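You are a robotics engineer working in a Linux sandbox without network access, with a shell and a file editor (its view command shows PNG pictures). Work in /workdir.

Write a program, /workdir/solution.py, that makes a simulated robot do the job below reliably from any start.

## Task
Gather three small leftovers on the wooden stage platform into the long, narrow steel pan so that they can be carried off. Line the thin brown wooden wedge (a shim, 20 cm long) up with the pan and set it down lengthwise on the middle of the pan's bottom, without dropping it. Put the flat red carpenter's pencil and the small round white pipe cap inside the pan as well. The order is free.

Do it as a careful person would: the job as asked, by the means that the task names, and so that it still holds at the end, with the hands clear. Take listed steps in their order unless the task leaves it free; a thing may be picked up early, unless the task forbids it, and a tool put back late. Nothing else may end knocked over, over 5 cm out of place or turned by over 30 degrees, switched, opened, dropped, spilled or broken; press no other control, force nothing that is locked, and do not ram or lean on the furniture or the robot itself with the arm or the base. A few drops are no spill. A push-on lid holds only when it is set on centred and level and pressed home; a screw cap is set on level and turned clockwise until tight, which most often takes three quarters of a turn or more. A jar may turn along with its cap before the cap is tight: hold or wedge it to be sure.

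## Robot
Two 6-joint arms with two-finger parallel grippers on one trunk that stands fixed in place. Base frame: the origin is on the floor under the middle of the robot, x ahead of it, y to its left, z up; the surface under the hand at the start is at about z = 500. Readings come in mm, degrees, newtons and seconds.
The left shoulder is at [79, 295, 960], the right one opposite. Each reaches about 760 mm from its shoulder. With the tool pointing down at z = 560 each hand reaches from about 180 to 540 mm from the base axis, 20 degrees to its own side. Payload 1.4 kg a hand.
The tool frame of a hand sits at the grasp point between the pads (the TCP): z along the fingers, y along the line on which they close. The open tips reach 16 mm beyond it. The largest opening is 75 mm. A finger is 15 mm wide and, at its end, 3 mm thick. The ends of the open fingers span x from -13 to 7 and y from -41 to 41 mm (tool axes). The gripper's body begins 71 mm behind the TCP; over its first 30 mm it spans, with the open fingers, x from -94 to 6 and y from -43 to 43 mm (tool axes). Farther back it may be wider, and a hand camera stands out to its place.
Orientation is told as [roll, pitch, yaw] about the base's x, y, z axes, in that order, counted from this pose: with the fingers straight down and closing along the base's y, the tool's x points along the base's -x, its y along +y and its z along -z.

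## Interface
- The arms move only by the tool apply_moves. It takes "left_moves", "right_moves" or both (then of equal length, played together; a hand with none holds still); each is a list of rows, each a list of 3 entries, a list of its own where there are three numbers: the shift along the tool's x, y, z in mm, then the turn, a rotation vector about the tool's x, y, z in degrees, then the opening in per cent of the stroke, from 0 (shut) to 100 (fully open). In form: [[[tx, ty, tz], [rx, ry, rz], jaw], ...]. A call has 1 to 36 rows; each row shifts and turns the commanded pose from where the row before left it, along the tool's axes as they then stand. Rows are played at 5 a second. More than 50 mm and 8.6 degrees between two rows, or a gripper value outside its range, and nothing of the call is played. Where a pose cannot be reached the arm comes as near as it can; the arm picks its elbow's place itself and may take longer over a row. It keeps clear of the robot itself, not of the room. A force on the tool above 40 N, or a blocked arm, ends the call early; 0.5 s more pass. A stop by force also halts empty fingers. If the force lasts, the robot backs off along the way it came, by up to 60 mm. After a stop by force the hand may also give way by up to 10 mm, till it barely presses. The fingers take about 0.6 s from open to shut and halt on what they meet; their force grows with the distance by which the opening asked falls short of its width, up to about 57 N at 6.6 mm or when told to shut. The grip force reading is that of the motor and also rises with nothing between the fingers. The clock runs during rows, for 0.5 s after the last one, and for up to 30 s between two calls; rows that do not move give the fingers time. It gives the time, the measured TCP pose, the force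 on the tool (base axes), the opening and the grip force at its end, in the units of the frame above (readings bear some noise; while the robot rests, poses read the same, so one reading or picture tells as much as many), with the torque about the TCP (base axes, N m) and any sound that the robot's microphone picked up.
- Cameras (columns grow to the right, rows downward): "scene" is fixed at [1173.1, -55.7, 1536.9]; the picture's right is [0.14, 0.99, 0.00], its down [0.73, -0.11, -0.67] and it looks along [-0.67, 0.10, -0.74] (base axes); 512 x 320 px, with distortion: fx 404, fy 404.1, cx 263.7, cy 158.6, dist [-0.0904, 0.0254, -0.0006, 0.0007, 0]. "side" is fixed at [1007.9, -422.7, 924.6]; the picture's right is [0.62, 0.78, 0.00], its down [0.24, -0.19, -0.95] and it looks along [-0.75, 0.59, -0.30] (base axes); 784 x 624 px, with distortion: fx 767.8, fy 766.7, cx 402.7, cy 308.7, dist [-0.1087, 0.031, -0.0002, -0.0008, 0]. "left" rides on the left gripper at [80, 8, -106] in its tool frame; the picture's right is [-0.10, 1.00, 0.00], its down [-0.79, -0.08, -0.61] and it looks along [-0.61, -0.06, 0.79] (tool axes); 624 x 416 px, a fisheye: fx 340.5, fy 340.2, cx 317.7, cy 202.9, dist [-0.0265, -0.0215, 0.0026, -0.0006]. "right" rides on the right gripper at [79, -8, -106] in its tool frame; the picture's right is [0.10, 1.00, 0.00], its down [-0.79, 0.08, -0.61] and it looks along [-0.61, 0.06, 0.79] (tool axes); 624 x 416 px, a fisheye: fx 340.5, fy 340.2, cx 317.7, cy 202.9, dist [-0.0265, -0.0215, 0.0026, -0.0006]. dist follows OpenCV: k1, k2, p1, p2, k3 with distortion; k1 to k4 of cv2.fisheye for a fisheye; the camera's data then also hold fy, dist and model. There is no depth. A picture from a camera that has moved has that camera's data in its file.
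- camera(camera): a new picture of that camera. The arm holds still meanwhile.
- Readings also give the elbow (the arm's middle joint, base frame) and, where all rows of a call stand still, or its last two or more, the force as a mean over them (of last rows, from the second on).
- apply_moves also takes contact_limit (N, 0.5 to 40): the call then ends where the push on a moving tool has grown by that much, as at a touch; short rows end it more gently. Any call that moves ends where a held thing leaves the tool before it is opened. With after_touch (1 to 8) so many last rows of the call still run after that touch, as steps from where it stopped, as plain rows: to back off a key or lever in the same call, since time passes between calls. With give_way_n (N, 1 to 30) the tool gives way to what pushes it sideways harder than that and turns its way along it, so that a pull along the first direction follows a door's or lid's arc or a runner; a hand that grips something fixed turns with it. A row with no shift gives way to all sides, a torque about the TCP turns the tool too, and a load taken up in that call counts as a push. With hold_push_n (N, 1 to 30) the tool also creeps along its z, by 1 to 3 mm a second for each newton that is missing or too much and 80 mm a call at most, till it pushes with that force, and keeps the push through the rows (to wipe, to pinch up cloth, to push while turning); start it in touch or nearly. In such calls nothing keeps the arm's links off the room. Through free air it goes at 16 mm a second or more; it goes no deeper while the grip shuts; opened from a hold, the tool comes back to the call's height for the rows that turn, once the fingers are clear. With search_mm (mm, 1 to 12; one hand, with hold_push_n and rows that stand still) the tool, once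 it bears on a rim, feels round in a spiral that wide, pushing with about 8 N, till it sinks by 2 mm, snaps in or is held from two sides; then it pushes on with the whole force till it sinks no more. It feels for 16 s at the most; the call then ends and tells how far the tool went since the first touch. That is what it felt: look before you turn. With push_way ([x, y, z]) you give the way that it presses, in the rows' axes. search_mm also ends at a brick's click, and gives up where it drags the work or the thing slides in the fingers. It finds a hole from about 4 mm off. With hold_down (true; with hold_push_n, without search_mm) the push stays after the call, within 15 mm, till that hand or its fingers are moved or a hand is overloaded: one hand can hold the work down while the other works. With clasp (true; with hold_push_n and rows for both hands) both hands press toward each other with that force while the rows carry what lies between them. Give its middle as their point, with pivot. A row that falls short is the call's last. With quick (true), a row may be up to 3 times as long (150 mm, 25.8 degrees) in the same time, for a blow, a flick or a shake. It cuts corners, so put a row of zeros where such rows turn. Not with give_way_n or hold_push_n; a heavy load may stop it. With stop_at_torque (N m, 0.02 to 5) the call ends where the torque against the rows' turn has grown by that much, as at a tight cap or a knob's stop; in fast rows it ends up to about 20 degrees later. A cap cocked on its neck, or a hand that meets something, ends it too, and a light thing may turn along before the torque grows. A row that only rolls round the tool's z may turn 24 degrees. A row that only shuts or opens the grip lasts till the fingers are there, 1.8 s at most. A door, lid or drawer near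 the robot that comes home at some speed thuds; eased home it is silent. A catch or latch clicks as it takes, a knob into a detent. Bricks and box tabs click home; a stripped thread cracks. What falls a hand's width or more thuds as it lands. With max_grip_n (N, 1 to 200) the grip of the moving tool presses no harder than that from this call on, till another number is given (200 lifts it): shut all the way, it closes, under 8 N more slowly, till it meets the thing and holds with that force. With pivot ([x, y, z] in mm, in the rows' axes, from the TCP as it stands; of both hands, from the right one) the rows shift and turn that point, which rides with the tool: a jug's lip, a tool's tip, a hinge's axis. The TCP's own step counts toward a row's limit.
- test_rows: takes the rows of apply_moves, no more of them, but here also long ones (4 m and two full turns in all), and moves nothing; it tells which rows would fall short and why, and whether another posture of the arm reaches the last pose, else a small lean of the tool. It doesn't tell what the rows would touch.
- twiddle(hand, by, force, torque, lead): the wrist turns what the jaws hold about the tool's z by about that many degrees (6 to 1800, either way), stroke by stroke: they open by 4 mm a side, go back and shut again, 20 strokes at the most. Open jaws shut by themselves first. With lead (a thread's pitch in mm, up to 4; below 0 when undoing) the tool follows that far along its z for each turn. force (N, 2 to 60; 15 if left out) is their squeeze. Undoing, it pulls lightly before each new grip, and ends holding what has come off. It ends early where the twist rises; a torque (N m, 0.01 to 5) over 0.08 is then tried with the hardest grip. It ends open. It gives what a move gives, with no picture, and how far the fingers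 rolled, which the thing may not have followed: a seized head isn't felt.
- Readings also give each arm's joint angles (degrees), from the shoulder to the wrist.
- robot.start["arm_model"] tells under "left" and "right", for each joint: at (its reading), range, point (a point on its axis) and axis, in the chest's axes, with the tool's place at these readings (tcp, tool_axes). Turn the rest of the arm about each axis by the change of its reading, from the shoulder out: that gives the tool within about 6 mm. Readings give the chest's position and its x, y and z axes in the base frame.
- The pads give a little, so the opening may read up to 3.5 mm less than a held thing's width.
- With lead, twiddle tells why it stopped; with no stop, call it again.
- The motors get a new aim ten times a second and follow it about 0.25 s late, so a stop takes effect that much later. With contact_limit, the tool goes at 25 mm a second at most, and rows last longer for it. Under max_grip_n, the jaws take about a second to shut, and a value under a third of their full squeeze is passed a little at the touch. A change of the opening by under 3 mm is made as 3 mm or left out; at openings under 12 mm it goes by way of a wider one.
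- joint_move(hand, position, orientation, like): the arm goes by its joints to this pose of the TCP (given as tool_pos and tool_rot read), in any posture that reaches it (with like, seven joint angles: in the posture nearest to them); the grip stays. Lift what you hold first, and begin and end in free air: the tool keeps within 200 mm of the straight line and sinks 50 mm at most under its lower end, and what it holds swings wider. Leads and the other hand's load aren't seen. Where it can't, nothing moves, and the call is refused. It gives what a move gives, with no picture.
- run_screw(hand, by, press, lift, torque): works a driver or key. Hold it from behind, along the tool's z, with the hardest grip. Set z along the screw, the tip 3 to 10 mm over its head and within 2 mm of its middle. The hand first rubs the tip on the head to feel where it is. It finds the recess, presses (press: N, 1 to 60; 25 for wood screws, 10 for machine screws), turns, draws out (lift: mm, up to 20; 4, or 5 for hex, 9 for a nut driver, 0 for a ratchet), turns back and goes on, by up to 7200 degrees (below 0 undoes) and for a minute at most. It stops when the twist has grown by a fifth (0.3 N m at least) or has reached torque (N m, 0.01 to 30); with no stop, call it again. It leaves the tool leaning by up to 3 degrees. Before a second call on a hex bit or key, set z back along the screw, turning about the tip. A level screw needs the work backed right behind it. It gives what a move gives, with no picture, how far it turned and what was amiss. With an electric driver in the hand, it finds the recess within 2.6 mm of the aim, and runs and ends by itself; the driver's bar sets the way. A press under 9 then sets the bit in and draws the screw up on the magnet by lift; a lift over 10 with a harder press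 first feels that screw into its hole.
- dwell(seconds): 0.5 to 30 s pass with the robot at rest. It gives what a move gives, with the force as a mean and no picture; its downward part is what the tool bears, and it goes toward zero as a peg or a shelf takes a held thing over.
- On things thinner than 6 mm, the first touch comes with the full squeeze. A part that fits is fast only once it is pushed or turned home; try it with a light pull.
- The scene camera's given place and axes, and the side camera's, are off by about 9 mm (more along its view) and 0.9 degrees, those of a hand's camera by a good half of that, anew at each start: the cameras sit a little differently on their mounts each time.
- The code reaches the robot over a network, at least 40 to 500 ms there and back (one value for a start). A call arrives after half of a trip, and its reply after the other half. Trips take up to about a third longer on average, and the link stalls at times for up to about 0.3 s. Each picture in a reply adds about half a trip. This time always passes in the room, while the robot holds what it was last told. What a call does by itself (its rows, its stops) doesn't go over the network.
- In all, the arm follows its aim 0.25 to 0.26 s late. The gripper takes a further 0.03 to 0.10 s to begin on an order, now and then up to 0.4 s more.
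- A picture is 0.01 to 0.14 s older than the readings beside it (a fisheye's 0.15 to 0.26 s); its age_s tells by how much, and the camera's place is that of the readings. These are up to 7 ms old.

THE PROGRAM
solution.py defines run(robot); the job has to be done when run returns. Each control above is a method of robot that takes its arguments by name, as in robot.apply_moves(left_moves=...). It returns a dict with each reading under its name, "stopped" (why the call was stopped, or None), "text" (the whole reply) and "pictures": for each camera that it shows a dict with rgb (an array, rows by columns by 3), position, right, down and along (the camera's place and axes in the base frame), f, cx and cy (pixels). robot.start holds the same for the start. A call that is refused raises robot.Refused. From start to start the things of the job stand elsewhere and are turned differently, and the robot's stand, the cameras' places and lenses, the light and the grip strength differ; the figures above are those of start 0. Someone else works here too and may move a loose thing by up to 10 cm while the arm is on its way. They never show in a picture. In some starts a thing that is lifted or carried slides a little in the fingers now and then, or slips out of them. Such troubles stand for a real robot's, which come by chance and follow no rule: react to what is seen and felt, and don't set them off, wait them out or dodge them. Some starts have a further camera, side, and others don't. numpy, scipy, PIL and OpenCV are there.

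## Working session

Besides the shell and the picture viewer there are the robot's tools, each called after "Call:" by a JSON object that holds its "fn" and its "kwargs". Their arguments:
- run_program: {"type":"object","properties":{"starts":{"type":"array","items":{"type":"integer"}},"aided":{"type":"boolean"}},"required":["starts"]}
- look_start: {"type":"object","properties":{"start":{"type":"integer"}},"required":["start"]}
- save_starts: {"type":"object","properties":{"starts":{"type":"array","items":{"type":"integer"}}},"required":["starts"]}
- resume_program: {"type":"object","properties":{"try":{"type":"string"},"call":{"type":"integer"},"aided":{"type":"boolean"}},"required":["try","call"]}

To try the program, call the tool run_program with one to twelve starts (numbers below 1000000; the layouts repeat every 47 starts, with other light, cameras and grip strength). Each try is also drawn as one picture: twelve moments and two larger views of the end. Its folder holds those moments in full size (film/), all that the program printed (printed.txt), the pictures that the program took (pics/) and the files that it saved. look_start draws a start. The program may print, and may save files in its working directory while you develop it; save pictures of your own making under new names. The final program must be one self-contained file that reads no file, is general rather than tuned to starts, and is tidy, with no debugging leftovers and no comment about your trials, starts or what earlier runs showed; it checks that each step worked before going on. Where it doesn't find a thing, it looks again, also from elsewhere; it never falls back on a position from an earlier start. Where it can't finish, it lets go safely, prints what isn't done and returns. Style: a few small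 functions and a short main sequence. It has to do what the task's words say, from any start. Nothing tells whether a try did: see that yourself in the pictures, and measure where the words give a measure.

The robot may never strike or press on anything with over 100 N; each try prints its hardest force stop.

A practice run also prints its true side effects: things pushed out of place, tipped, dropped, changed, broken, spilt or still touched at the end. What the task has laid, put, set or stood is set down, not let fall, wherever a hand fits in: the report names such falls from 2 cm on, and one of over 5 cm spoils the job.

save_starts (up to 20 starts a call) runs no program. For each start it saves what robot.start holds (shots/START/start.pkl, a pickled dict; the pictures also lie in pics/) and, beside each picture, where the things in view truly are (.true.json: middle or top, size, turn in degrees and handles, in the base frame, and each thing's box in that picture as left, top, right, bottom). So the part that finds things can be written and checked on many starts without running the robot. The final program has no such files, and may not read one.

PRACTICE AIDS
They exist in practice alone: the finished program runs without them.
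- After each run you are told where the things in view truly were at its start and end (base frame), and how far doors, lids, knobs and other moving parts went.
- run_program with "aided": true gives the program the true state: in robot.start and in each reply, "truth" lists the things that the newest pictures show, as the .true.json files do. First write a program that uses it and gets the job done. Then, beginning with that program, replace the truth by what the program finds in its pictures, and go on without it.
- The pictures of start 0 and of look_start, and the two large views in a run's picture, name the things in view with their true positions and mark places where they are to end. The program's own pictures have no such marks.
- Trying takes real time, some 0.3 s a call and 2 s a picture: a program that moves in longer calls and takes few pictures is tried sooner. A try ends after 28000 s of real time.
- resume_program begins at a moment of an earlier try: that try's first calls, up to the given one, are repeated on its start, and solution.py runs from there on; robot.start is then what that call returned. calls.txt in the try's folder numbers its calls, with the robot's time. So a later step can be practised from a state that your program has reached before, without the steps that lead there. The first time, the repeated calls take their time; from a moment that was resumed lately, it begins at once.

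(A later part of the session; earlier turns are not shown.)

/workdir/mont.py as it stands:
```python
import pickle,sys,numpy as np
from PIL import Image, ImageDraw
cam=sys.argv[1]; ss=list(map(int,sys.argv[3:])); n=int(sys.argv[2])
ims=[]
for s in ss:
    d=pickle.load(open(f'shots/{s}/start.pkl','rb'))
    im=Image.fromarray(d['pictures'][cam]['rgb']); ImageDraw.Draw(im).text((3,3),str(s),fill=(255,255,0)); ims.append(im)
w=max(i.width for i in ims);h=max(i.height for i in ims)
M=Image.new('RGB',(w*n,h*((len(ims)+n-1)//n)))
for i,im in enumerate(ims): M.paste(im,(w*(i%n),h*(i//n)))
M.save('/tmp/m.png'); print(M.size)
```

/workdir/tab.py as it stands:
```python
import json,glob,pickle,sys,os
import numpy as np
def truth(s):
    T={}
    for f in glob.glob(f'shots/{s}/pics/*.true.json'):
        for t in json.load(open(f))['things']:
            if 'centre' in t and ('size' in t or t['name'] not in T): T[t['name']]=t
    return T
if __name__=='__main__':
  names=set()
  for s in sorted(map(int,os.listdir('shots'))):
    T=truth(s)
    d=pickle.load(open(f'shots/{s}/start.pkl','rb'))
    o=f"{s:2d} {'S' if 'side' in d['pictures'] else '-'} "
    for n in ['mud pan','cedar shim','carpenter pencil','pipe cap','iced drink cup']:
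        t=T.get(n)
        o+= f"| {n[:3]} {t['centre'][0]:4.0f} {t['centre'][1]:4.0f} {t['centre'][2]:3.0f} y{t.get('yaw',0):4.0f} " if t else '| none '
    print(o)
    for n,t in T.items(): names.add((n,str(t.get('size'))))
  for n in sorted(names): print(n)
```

View /tmp/m1.png

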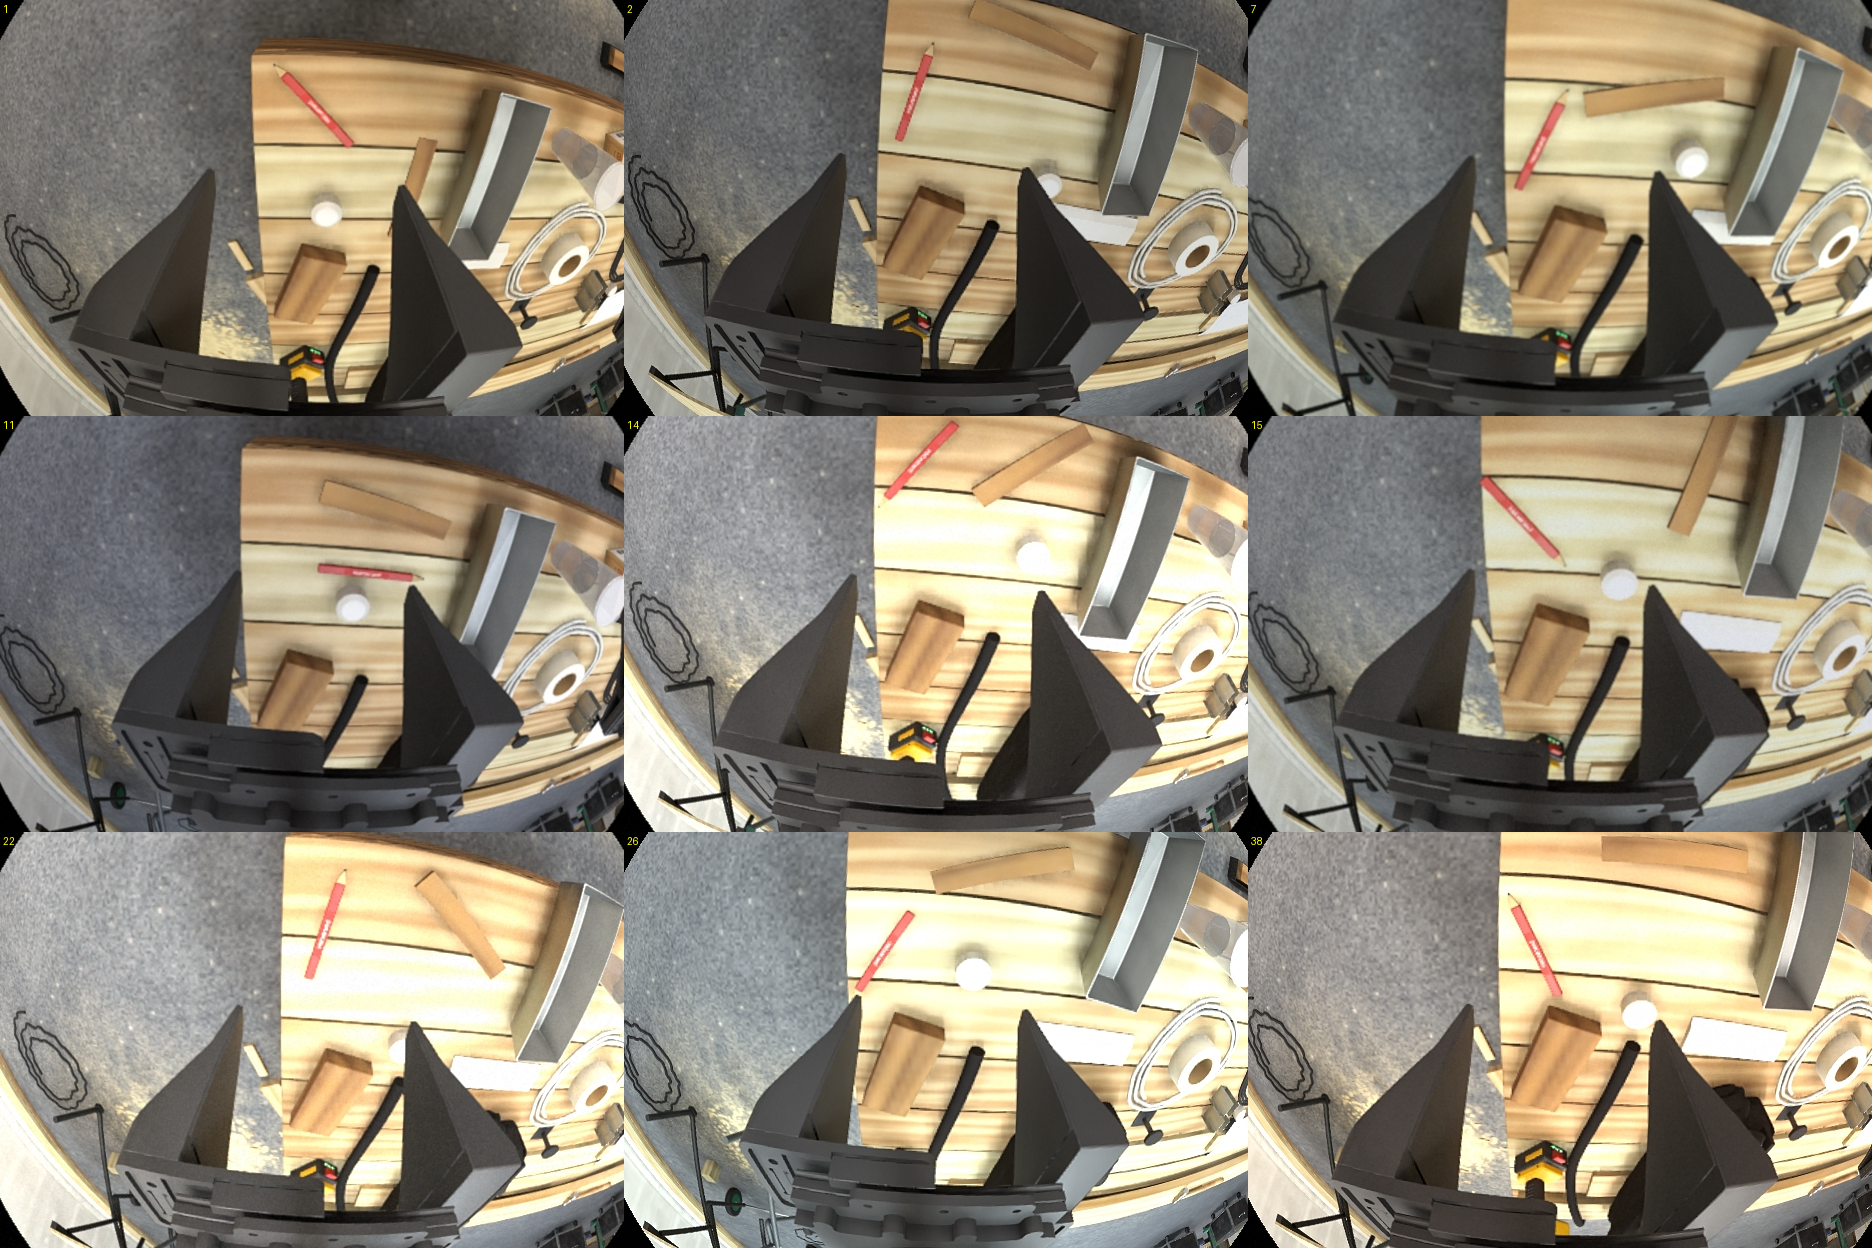

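View /tmp/m2.png

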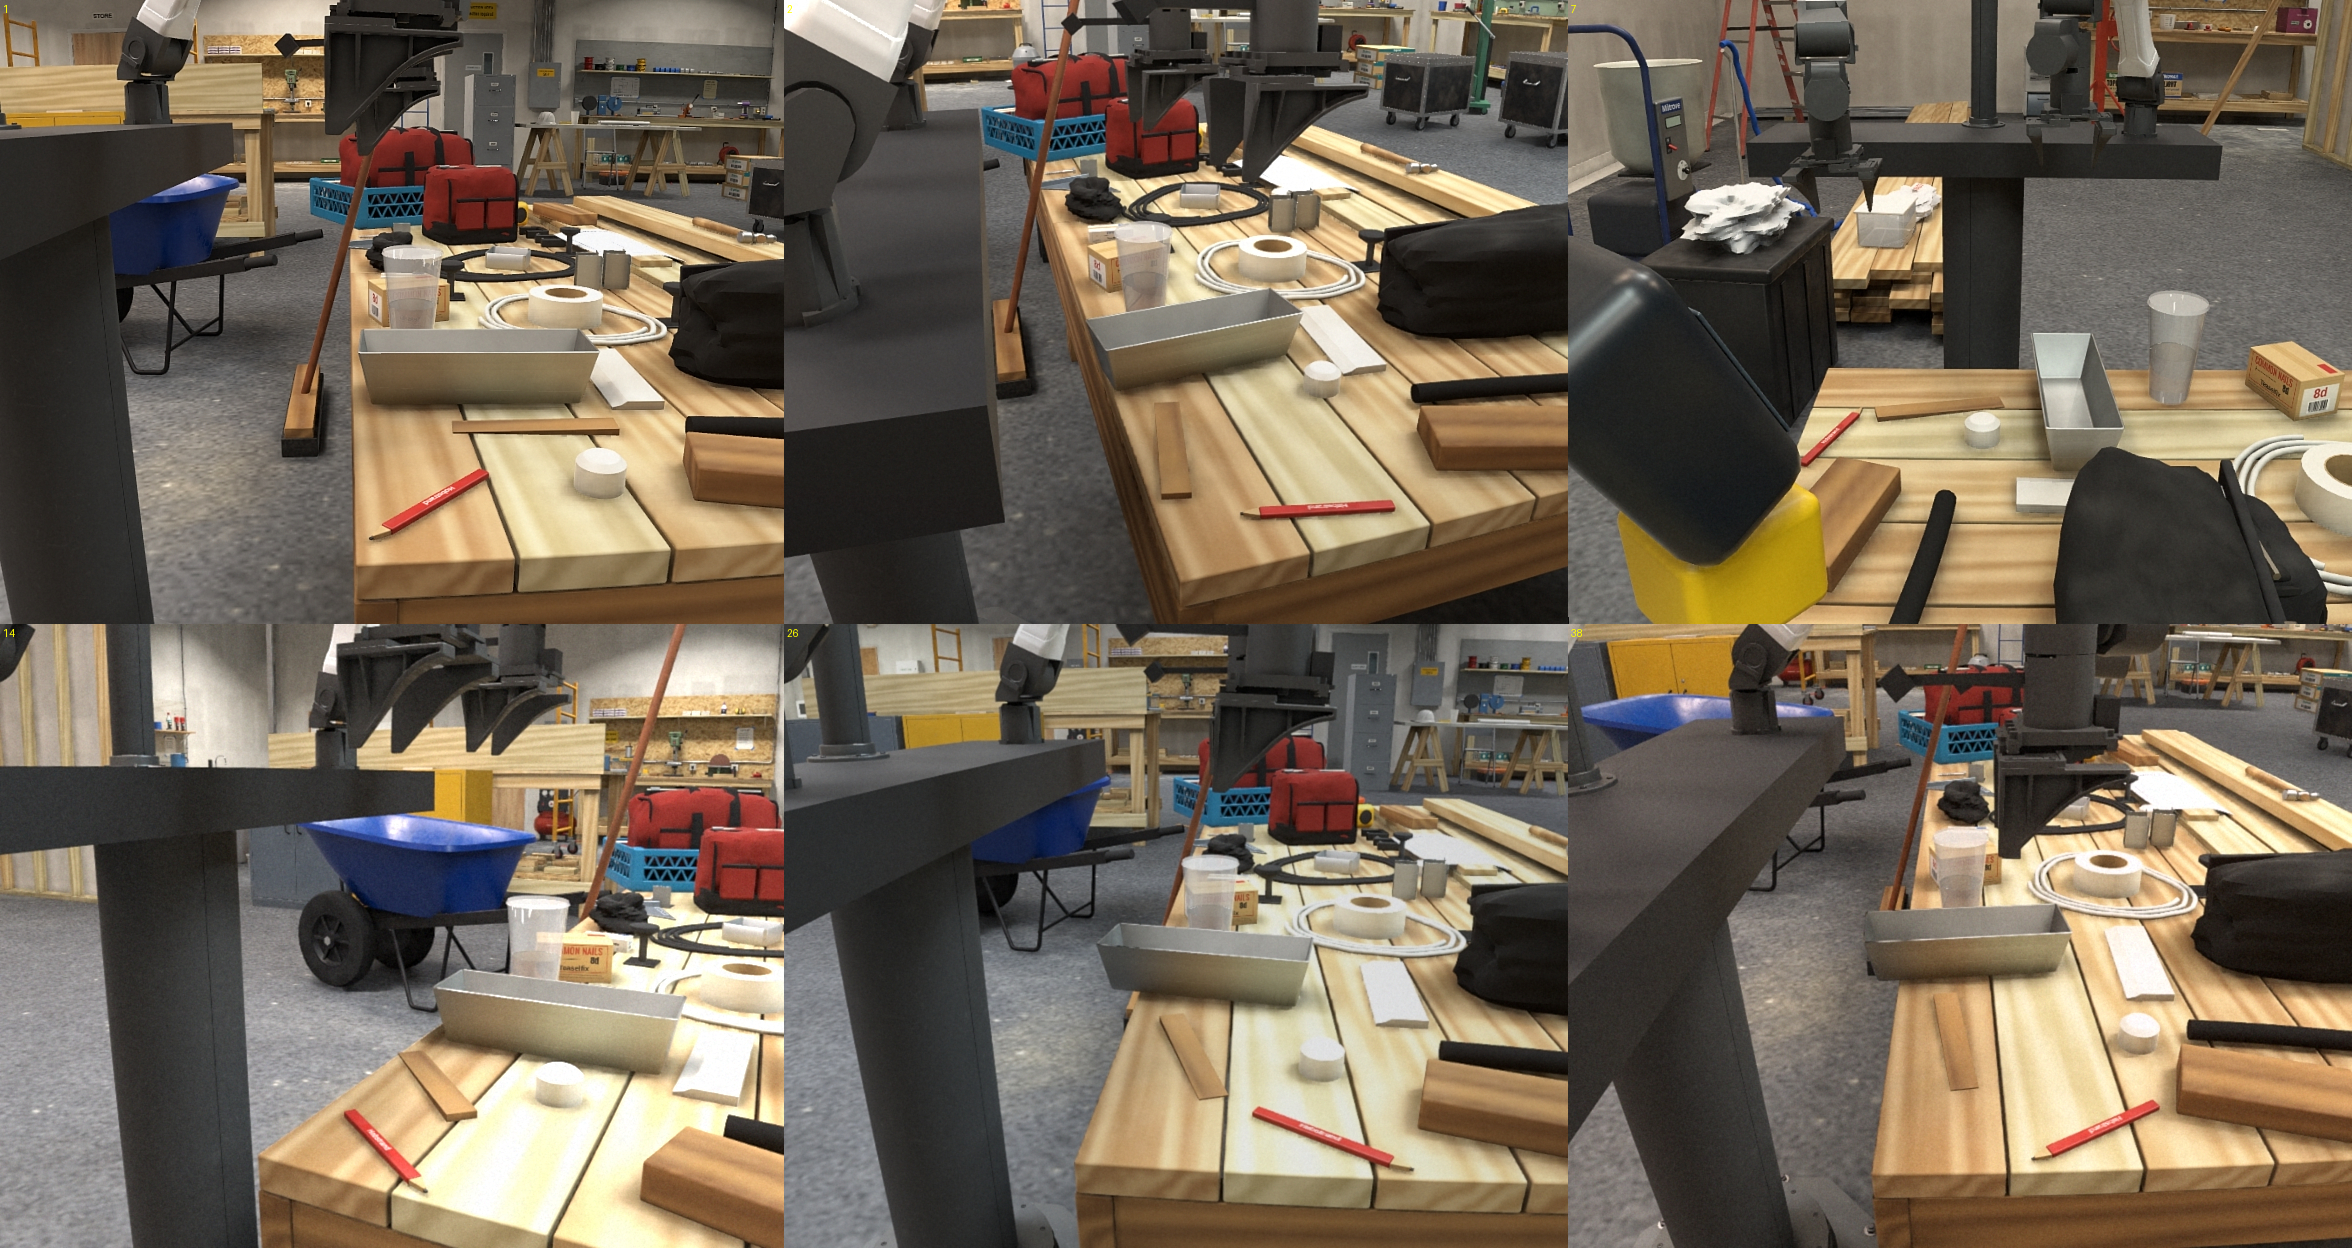

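```bash
mkdir -p /workdir/dev; cd /workdir
cat > solution.py <<'E'
import pickle, time
import numpy as np
from scipy.spatial.transform import Rotation as Rot
R0=np.diag([-1.,1,-1])
LOG=[]
def pose(r,h):
    return np.array(r[h+'_tool_pos'],float), Rot.from_euler('xyz',r[h+'_tool_rot'],degrees=True).as_matrix()@R0
def rows_to(p0,A0,p1,A1,jaw,step=25,ang=6):
    rv=Rot.from_matrix(A0.T@A1).as_rotvec()
    n=max(1,int(np.ceil(max(np.linalg.norm(p1-p0)/step,np.degrees(np.linalg.norm(rv))/ang))))
    out=[];A=A0
    for i in range(n):
        out.append([list(map(float,A.T@(p1-p0)/n)),list(map(float,np.degrees(rv)/n)),jaw]); A=A@Rot.from_rotvec(rv/n).as_matrix()
    return out
def run(robot):
    st={'r':robot.start}
    cmd={h:pose(robot.start,h) for h in('left','right')}
    def log(tag,r,h):
        LOG.append((tag,h,{k:v for k,v in r.items()},cmd[h])); st['r']=r
        p,A=pose(r,h)
        print(tag,h,'t',r['time_s'],'err',np.round(p-cmd[h][0],1),np.round(Rot.from_matrix(A@cmd[h][1].T).as_rotvec(degrees=True),1),'F',r[h+'_force'],'open',r[h+'_opening'],r['stopped'],list(r.get('pictures',{})),r[h+'_joint angles'])
    def go(h,p,e,jaw=100,tag='go',**k):
        A=Rot.from_euler('xyz',e,degrees=True).as_matrix()@R0; p=np.array(p,float)
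        rows=rows_to(*cmd[h],p,A,jaw,**{q:k.pop(q) for q in('step',) if q in k}); cmd[h]=(p,A)
        t=time.time(); r=robot.apply_moves(**{h+'_moves':rows},**k); log(f'{tag} {p} {e} real{time.time()-t:.1f}',r,h); return r
    def cam(c,h):
        t=time.time(); r=robot.camera(camera=c); LOG.append(('cam '+c,h,dict(r),cmd[h])); print('cam',c,round(time.time()-t,1),list(r))
    r=go('right',cmd['right'][0],robot.start['right_tool_rot']); print(r['text'])
    go('right',cmd['right'][0],robot.start['right_tool_rot'])
    go('right',[380,-90,760],[0,0,0]); cam('right','right'); cam('side','right')
    go('right',[380,-90,760],[0,0,0],jaw=50); cam('right','right')
    go('right',[380,-90,760],[0,0,0],jaw=0); cam('right','right')
    print(robot.test_rows(right_moves=[[[-400,0,0],[0,0,0],0]])['text'])
    for p,e in [([330,-90,760],[0,0,0]),([380,-90,660],[0,0,0]),([380,-90,580],[0,0,0]),([380,-90,580],[0,0,60]),([380,-90,580],[0,0,-60]),([380,-90,580],[0,0,0]),([383,-90,580],[0,0,0]),([386,-90,580],[0,0,0]),([386,-87,580],[0,0,0]),([386,-84,580],[0,0,0]),([450,-130,620],[0,-30,20]),([560,-130,620],[0,-40,20]),([430,-150,580],[0,0,0])]:
        go('right',p,e,jaw=60); cam('right','right')
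    cam('side','right')
    go('right',[430,-150,545],[0,0,0],jaw=60)
    r=go('right',[430,-150,500],[0,0,0],jaw=60,step=3,contact_limit=5); print(r['text']); cam('right','right'); cam('side','right')
    r=robot.apply_moves(right_moves=[[[0,0,0],[0,0,0],60]]*3); log('zero',r,'right')
    r=robot.apply_moves(right_moves=[[[0,0,-10],[0,0,0],60]]*5); log('up50',r,'right')
    pickle.dump((robot.start,LOG),open('log.pkl','wb'))
E
```

```text
(no output)
```

Call:
{"fn": "run_program", "kwargs": {"starts": [0], "aided": true}}

```text
start 0: the program ran to its end; ended at 40 s after 43 calls; force stops 0; side effects: none; picture: runs/004_start0/film.png
truly, at the start (base frame, mm): cedar shim middle [495.0, 29.0, 504.0], turned 6.0 degrees; mud pan top [480.0, 180.0, 504.0], turned 180.0 degrees; carpenter pencil middle [363.0, -109.0, 504.0], turned -121.0 degrees; mud pan middle [480.0, 180.0, 539.0], turned 180.0 degrees; pipe cap middle [511.0, -70.0, 518.0], turned -171.0 degrees; drink cup lid middle [400.0, 350.0, 663.0], turned 160.0 degrees; iced drink cup middle [400.0, 350.0, 580.0], turned 160.0 degrees; baseboard offcut middle [680.0, 200.0, 506.0], turned 177.0 degrees
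truly, at the end (base frame, mm): cedar shim middle [495.0, 29.0, 504.0], turned 6.0 degrees; mud pan top [480.0, 180.0, 504.0], turned 180.0 degrees; carpenter pencil middle [363.0, -109.0, 504.0], turned -121.0 degrees; mud pan middle [480.0, 180.0, 539.0], turned 180.0 degrees; pipe cap middle [511.0, -70.0, 518.0], turned -171.0 degrees; drink cup lid middle [400.0, 350.0, 663.0], turned 160.0 degrees; iced drink cup middle [400.0, 350.0, 580.0], turned 160.0 degrees; lumber offcut middle [750.0, -130.0, 519.0], turned 163.0 degrees; baseboard offcut middle [680.0, 200.0, 506.0], turned 177.0 degrees
5.9  0.2 -4.6] [-0.6  0.8 -0.2] F [3.4, 2.9, -6.5] open 45.3 None [] [24.5, 62.2, 0.0, 111.0, -22.3, 92.5, 4.0]
cam right 1.0 ['stopped', 'text', 'taken', 'truth', 'pictures']
go [ 560. -130.  620.] [0, -40, 20] real2.1 right t 30.8 err [2.8 1.9 6. ] [ 0.2 -0.9 -0.3] F [-5.5, -1.6, 3.7] open 45.3 None [] [18.8, 70.7, 0.0, 89.8, -21.3, 89.4, -0.8]
cam right 1.1 ['stopped', 'text', 'taken', 'truth', 'pictures']
go [ 430. -150.  580.] [0, 0, 0] real2.9 right t 33.3 err [ 2.1 -1.   3.1] [ 0.  -0.5  0.6] F [-3.2, -1.0, 2.8] open 45.3 None [] [19.8, 77.6, 0.0, 76.1, 25.9, 90.1, 19.2]
cam right 1.0 ['stopped', 'text', 'taken', 'truth', 'pictures']
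cam side 1.1 ['stopped', 'text', 'taken', 'truth', 'pictures']
go [ 430. -150.  545.] [0, 0, 0] real1.3 right t 34.9 err [ 2.6 -1.2  3.3] [ 0.  -0.3  0.4] F [-6.9, -2.2, 5.3] open 45.3 None [] [19.8, 84.6, 0.0, 70.2, 24.9, 90.1, 19.4]
go [ 430. -150.  500.] [0, 0, 0] real1.3 right t 36.2 err [-0.9 -1.9 43. ] [-0.2  0.2  0.5] F [1.8, 1.3, -2.5] open 45.3 stopped in row 3 (right hand): the force on the tool changed by as much as was asked; the commanded pose now lies on the row's line, as far along as the tool got [] [19.8, 85.5, 0.0, 69.9, 24.9, 90.2, 19.4]
time_s: 36.2
left_tool_pos: [420.1, 197.7, 819.4]
left_tool_rot: [0.4, -0.3, 0.0]
left_force: [-0.6, 0.6, 0.4]
left_ft_torque: [0.0, 0.01, 0.0]
left_opening: 75.0
left_gripper_force: 0.0
left_joint angles: [14.4, 39.0, 0.0, 89.3, 51.4, 90.4, 14.4]
left_elbow: [240.1, 254.0, 1164.8]
right_tool_pos: [429.1, -151.9, 543.0]
right_tool_rot: [-0.2, 0.2, 0.5]
right_force: [1.8, 1.3, -2.5]
right_ft_torque: [-0.03, 0.04, -0.01]
right_opening: 45.3
right_gripper_force: 0.1
right_joint angles: [19.8, 85.5, 0.0, 69.9, 24.9, 90.2, 19.4]
right_elbow: [326.0, -203.9, 981.0]
right joints allow a turn about the tool's z of: [100.0, -140.0]
chest position: [0.1, 0.1, 959.9]
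chest axes: [[1.0, 0.0, 0.0], [0.0, 1.0, 0.0], [0.0, 0.0, 1.0]]
stopped in row 3 (right hand): the force on the tool changed by as much as was asked; the commanded pose now lies on the row's line, as far along as the tool got
cam right 1.2 ['stopped', 'text', 'taken', 'truth', 'pictures']
cam side 1.1 ['stopped', 'text', 'taken', 'truth', 'pictures']
zero right t 38.0 err [-1.9 -2.2 42.2] [-0.1  0.3  0.3] F [1.6, 0.6, -2.6] open 45.3 None [] [19.7, 85.5, 0.0, 70.1, 24.7, 90.0, 19.4]
up50 right t 39.6 err [-3.2 -1.9 89.9] [-0.1  0.4  0.2] F [5.7, 1.9, -5.5] open 45.3 None [] [19.8, 76.2, 0.0, 77.6, 26.7, 90.0, 19.6]
```

```bash
cd /workdir; ls runs/004_start0 runs/004_start0/pics | head -30; cut -c1-260 runs/004_start0/printed.txt | grep -v '^cam ' | head -48; head -5 runs/004_start0/calls.txt | cut -c1-300
```

```text
runs/004_start0:
calls.txt
film
film.png
log.pkl
pics
printed.txt
solution.py

runs/004_start0/pics:
000_left.json
000_left.png
000_right.json
000_right.png
000_scene.json
000_scene.png
000_side.json
000_side.png
004_right.json
004_right.png
005_side.json
005_side.png
007_right.json
007_right.png
010_right.json
010_right.png
013_right.json
013_right.png
015_right.json
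015_right.png
go [384.  -90.8 858.5] [0.6, -0.2, 0.1] real1.0 right t 0.8 err [0.1 0.  0. ] [0. 0. 0.] F [0.5, -0.1, -0.2] open 75.0 None [] [29.4, 37.2, 0.0, 82.9, 59.4, 89.5, 29.3]
time_s: 0.8
left_tool_pos: [419.9, 197.8, 819.4]
left_tool_rot: [0.4, -0.3, 0.0]
left_force: [-0.1, -0.2, -0.2]
left_mean force: [-0.07, 0.48, 0.38]
left_ft_torque: [0.0, 0.0, -0.03]
left_opening: 75.0
left_gripper_force: 0.0
left_joint angles: [14.4, 39.0, 0.0, 89.4, 51.4, 90.4, 14.4]
left_elbow: [240.1, 254.0, 1164.8]
right_tool_pos: [384.1, -90.8, 858.5]
right_tool_rot: [0.6, -0.2, 0.1]
right_force: [0.5, -0.1, -0.2]
right_mean force: [-0.13, 0.19, 0.18]
right_ft_torque: [0.04, 0.04, 0.01]
right_opening: 75.0
right_gripper_force: 0.0
right_joint angles: [29.4, 37.2, 0.0, 82.9, 59.4, 89.5, 29.3]
right_elbow: [217.0, -212.0, 1170.0]
right joints allow a turn about the tool's z of: [90.0, -150.0]
chest position: [0.1, 0.1, 959.9]
chest axes: [[1.0, 0.0, 0.0], [0.0, 1.0, 0.0], [0.0, 0.0, 1.0]]
go [384.  -90.8 858.5] [0.6, -0.2, 0.1] real0.9 right t 1.7 err [0.1 0.  0. ] [0. 0. 0.] F [-0.4, -0.2, -0.1] open 75.0 None [] [29.4, 37.2, 0.0, 82.9, 59.4, 89.5, 29.3]
go [380. -90. 760.] [0, 0, 0] real1.6 right t 3.2 err [3.7 2.6 5.7] [ 0.8 -0.5  0.3] F [-0.4, -0.9, 2.8] open 75.0 None [] [29.9, 46.0, 0.0, 90.7, 42.5, 89.5, 29.6]
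go [380. -90. 760.] [0, 0, 0] real1.1 right t 4.8 err [2.6 2.5 4.3] [ 0.5 -0.3  0.4] F [-2.5, -1.3, 2.6] open 38.1 None [] [30.0, 46.2, 0.0, 90.7, 42.6, 89.8, 29.7]
go [380. -90. 760.] [0, 0, 0] real1.1 right t 6.1 err [2.6 2.6 4.3] [ 0.5 -0.3  0.1] F [0.1, -0.6, 0.1] open 0.0 None [] [30.0, 46.2, 0.0, 90.7, 42.6, 89.7, 29.9]
right hand would fall short: row 1 (row 1: the arm can't take that pose from this posture; short by 271.0 mm and 0.0 degrees; no clear posture reaches the last pose from here)
go [330. -90. 760.] [0, 0, 0] real1.3 right t 7.6 err [ 0.6 -0.1 -1. ] [-0.2  0.8  0.3] F [5.8, 2.2, -2.8] open 45.3 None [] [33.6, 40.0, 0.0, 104.2, 36.6, 89.7, 33.3]
go [380. -90. 660.] [0, 0, 0] real2.0 right t 9.5 err [-0.8  1.4  4.5] [0.2 0.2 0.1] F [-6.3, -2.8, 4.2] open 45.3 None [] [30.1, 60.5, 0.0, 90.6, 29.0, 89.7, 30.0]
go [380. -90. 580.] [0, 0, 0] real1.8 right t 11.2 err [-0.4  2.3  4.3] [0.2 0.2 0.1] F [-5.3, -0.9, 5.2] open 45.3 None [] [30.2, 74.7, 0.0, 83.4, 21.9, 89.7, 30.1]
go [380. -90. 580.] [0, 0, 60] real3.2 right t 14.3 err [ 2.2 -0.2  0.7] [ 0.1 -0.1 -0.7] F [4.3, 2.2, -3.9] open 45.3 None [] [35.7, 75.7, 0.0, 82.2, 22.0, 90.0, -23.6]
go [380. -90. 580.] [0, 0, -60] real5.5 right t 19.2 err [-5.8 -1.1 -5.3] [-0.4  0.7  0.6] F [2.5, 1.7, -3.4] open 45.3 None [] [26.9, 71.9, 0.0, 96.0, 12.9, 90.0, 86.3]
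go [380. -90. 580.] [0, 0, 0] real2.8 right t 22.1 err [4.5 0.6 4.1] [ 0.2 -0.2 -0.5] F [-2.6, -1.9, 3.3] open 45.3 None [] [29.6, 74.9, 0.0, 82.9, 21.9, 89.9, 30.2]
go [383. -90. 580.] [0, 0, 0] real1.0 right t 23.2 err [3.3 1.4 3.5] [ 0.2 -0.2 -0.5] F [-2.6, -2.0, 4.7] open 45.3 None [] [29.6, 75.3, 0.0, 82.1, 22.3, 89.9, 30.1]
go [386. -90. 580.] [0, 0, 0] real1.1 right t 24.4 err [1.9 1.4 3.5] [ 0.2 -0.1 -0.4] F [-3.7, -1.5, 2.9] open 45.3 None [] [29.5, 75.5, 0.0, 81.5, 22.8, 89.9, 29.9]
go [386. -87. 580.] [0, 0, 0] real1.0 right t 25.5 err [3.6 0.5 4.5] [ 0.2 -0.2 -0.3] F [-2.9, -2.1, 3.9] open 45.3 None [] [29.6, 75.7, 0.0, 80.8, 23.2, 89.9, 30.0]
go [386. -84. 580.] [0, 0, 0] real1.1 right t 26.6 err [ 2.6 -0.4  4.1] [ 0.2 -0.2  0. ] F [-3.2, -2.6, 2.7] open 45.3 None [] [30.0, 75.7, 0.0, 80.6, 23.3, 89.9, 30.0]
go [ 450. -130.  620.] [0, -30, 20] real2.2 right t 28.9 err [-5.9  0.2 -4.6] [-0.6  0.8 -0.2] F [3.4, 2.9, -6.5] open 45.3 None [] [24.5, 62.2, 0.0, 111.0, -22.3, 92.5, 4.0]
go [ 560. -130.  620.] [0, -40, 20] real2.1 right t 30.8 err [2.8 1.9 6. ] [ 0.2 -0.9 -0.3] F [-5.5, -1.6, 3.7] open 45.3 None [] [18.8, 70.7, 0.0, 89.8, -21.3, 89.4, -0.8]
go [ 430. -150.  580.] [0, 0, 0] real2.9 right t 33.3 err [ 2.1 -1.   3.1] [ 0.  -0.5  0.6] F [-3.2, -1.0, 2.8] open 45.3 None [] [19.8, 77.6, 0.0, 76.1, 25.9, 90.1, 19.2]
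go [ 430. -150.  545.] [0, 0, 0] real1.3 right t 34.9 err [ 2.6 -1.2  3.3] [ 0.  -0.3  0.4] F [-6.9, -2.2, 5.3] open 45.3 None [] [19.8, 84.6, 0.0, 70.2, 24.9, 90.1, 19.4]
go [ 430. -150.  500.] [0, 0, 0] real1.3 right t 36.2 err [-0.9 -1.9 43. ] [-0.2  0.2  0.5] F [1.8, 1.3, -2.5] open 45.3 stopped in row 3 (right hand): the force on the tool changed by as much as was asked; the commanded pose now lies on the row's line, as far
time_s: 36.2
left_tool_pos: [420.1, 197.7, 819.4]
left_tool_rot: [0.4, -0.3, 0.0]
left_force: [-0.6, 0.6, 0.4]
left_ft_torque: [0.0, 0.01, 0.0]
1 0.8 s apply_moves
2 1.7 s apply_moves
3 3.2 s apply_moves
4 3.4 s camera
5 3.6 s camera
```

```bash
cd /workdir; cat > dev/m.py <<'E'
import sys
from PIL import Image, ImageDraw
n=int(sys.argv[1]); sc=float(sys.argv[2]); ims=[]
for f in sys.argv[3:]:
    im=Image.open(f).convert('RGB'); im=im.resize((int(im.width*sc),int(im.height*sc)),Image.LANCZOS); ImageDraw.Draw(im).text((3,3),f[-28:],fill=(255,255,0)); ims.append(im)
w=max(i.width for i in ims);h=max(i.height for i in ims)
M=Image.new('RGB',(w*n,h*((len(ims)+n-1)//n)))
for i,im in enumerate(ims): M.paste(im,(w*(i%n),h*(i//n)))
M.save('/tmp/m.png'); print(M.size)
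E
cd runs/004_start0/pics; ls *.png | tr '\n' ' '; python3 /workdir/dev/m.py 3 1 004_right.png 007_right.png 010_right.png 017_right.png 019_right.png 035_right.png
```

```text
000_left.png 000_right.png 000_scene.png 000_side.png 004_right.png 005_side.png 007_right.png 010_right.png 013_right.png 015_right.png 018_right.png 020_right.png 023_right.png 025_right.png 027_right.png 030_right.png 032_right.png 034_right.png 036_right.png 039_right.png 041_right.png 042_side.png 046_right.png 047_side.png Traceback (most recent call last):
  File "/workdir/dev/m.py", line 5, in <module>
    im=Image.open(f).convert('RGB'); im=im.resize((int(im.width*sc),int(im.height*sc)),Image.LANCZOS); ImageDraw.Draw(im).text((3,3),f[-28:],fill=(255,255,0)); ims.append(im)
       ~~~~~~~~~~^^^
    fp = builtins.open(filename, "rb")
FileNotFoundError: [Errno 2] No such file or directory: '017_right.png'
```

View /tmp/m.png

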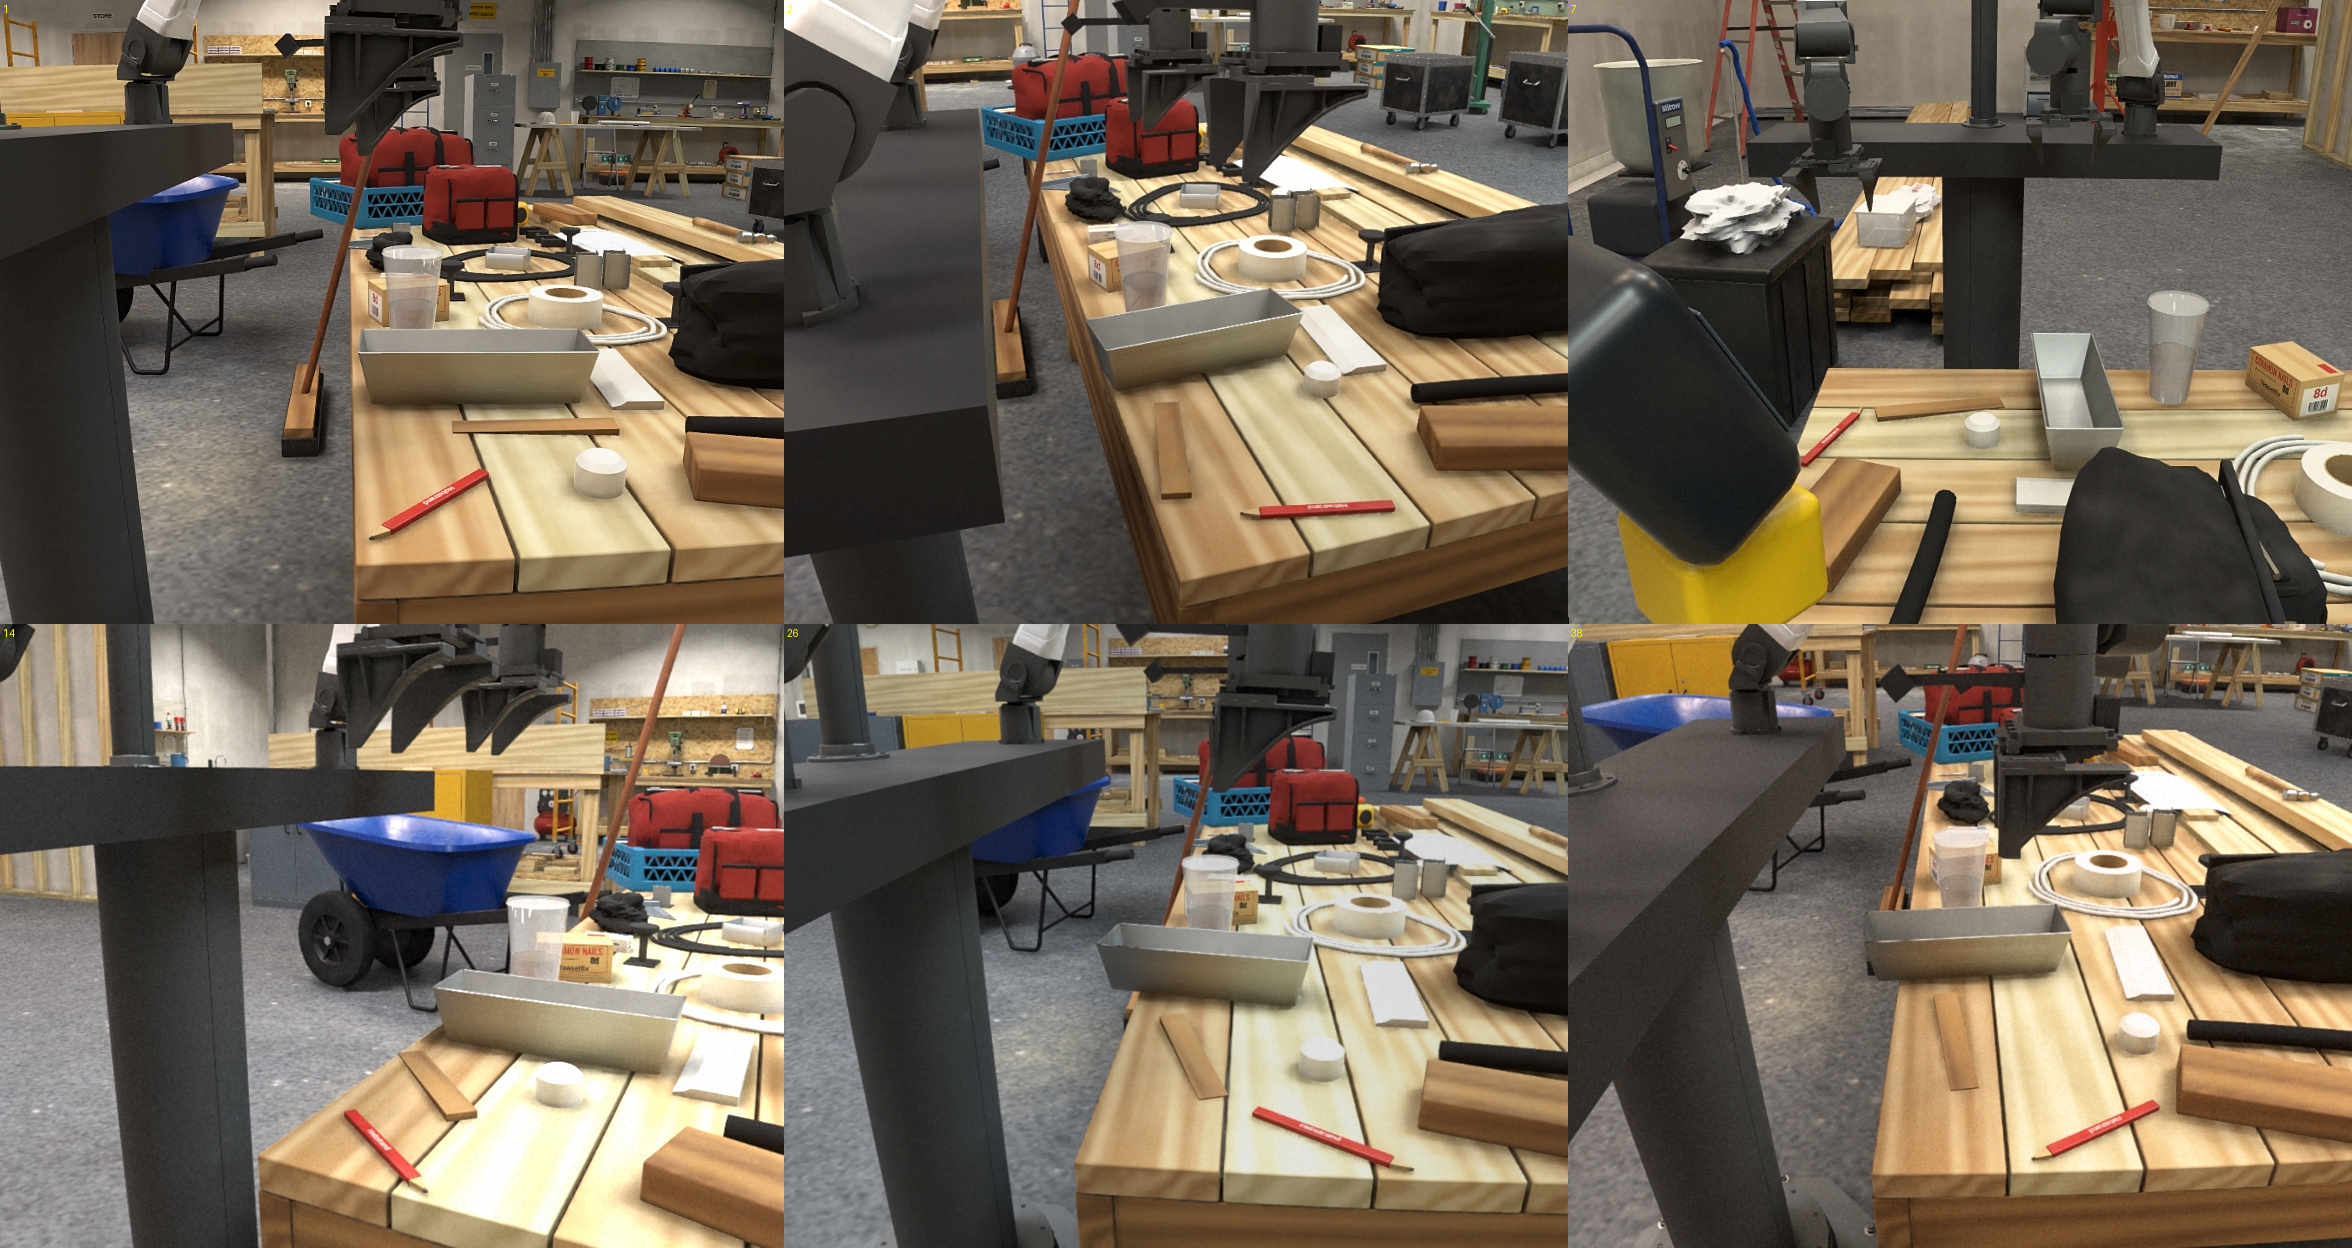

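```bash
cd /workdir/runs/004_start0/pics; python3 /workdir/dev/m.py 3 0.9 004_right.png 010_right.png 018_right.png 020_right.png 039_right.png 046_right.png
```

```text
(1683, 748)
```

View /tmp/m.png

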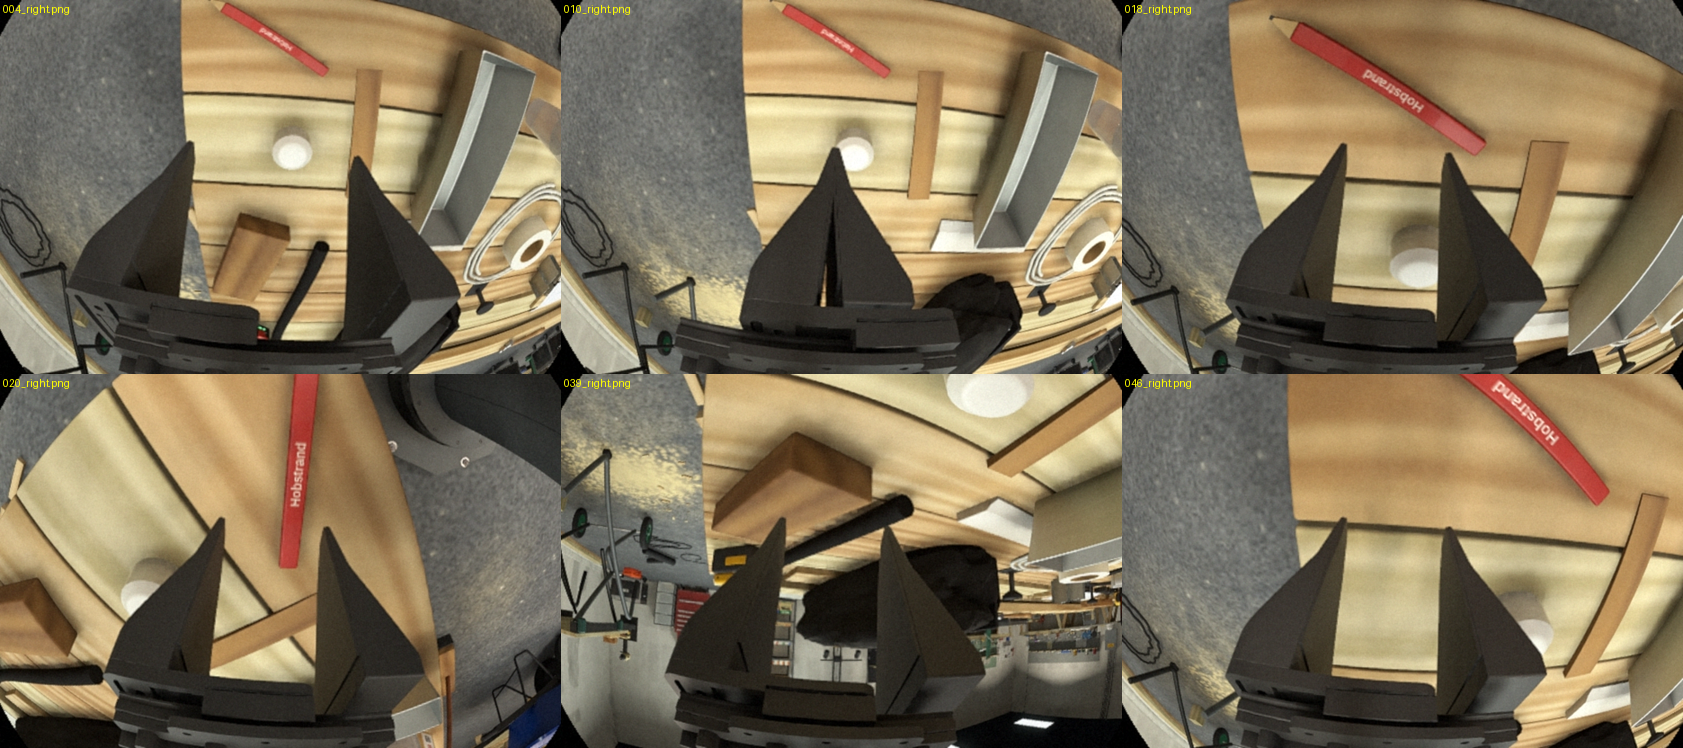

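```bash
cd /workdir; cat > dev/cam0.py <<'E'
import numpy as np, cv2, pickle, json, glob
from scipy.spatial.transform import Rotation as Rot
class Cam:
    def __init__(s,d):
        s.d=d; s.rgb=d['rgb']; s.p=np.array(d['position'],float)
        U,_,V=np.linalg.svd(np.array([d['right'],d['down'],d['along']],float).T); s.R=U@V
        s.f=np.array([d['f'],d.get('fy',d['f'])]); s.c=np.array([d['cx'],d['cy']]); s.k=np.array(d['dist'],float); s.fish=d['model']=='fisheye'
    def project(s,P):
        q=(np.asarray(P,float)-s.p)@s.R; x,y,z=q[...,0],q[...,1],q[...,2]; k=s.k
        if s.fish:
            r=np.hypot(x,y)+1e-9; t=np.arctan2(r,z); t2=t*t
            g=t*(1+t2*(k[0]+t2*(k[1]+t2*(k[2]+t2*k[3]))))/r
            uv=np.stack([x*g,y*g],-1); uv[t>1.3]=-9
        else:
            x,y=x/z,y/z; r2=x*x+y*y; g=1+r2*(k[0]+r2*(k[1]+r2*k[4]))
            uv=np.stack([x*g+2*k[2]*x*y+k[3]*(r2+2*x*x),y*g+k[2]*(r2+2*y*y)+2*k[3]*x*y],-1)
        return uv*s.f+s.c
    def ortho(s,x0=200,x1=950,y0=-400,y1=450,res=1.,z=500):
        X,Y=np.meshgrid(np.arange(x0,x1,res),np.arange(y0,y1,res),indexing='ij')
        uv=s.project(np.stack([X,Y,np.full_like(X,z,dtype=float)],-1)).astype(np.float32)
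        return cv2.remap(s.rgb,uv[...,0],uv[...,1],cv2.INTER_LINEAR)
def rect(t,z):
    a=np.radians(t['yaw']); u=np.array([np.cos(a),np.sin(a),0]); v=np.array([-u[1],u[0],0]); c=np.array([*t['centre'][:2],z])
    return np.array([c+i*u*t['size'][0]/2+j*v*t['size'][1]/2 for i,j in((1,1),(1,-1),(-1,-1),(-1,1))])
E
cat > dev/a1.py <<'E'
import sys; sys.path[:0]=['dev','.']
from cam0 import *; from tab import truth
rows=[]
for s in (0,14):
  d=pickle.load(open(f'shots/{s}/start.pkl','rb')); T=truth(s); row=[]
  for c in('scene','left','right'):
    o=Cam(d['pictures'][c]).ortho(res=1.5).copy()
    for n in('cedar shim','carpenter pencil','pipe cap','mud pan'):
        P=rect(T[n],500); cv2.polylines(o,[np.int32(np.c_[(P[:,1]+400)/1.5,(P[:,0]-200)/1.5])],True,(0,0,255))
    for x in range(200,950,50): cv2.putText(o,str(x),(0,int((x-200)/1.5)+4),0,0.35,(255,255,0))
    row.append(o)
  rows.append(np.hstack(row))
cv2.imwrite('/tmp/m.png',np.vstack(rows)[...,::-1])
E
python3 dev/a1.py
```

```text
(no output)
```

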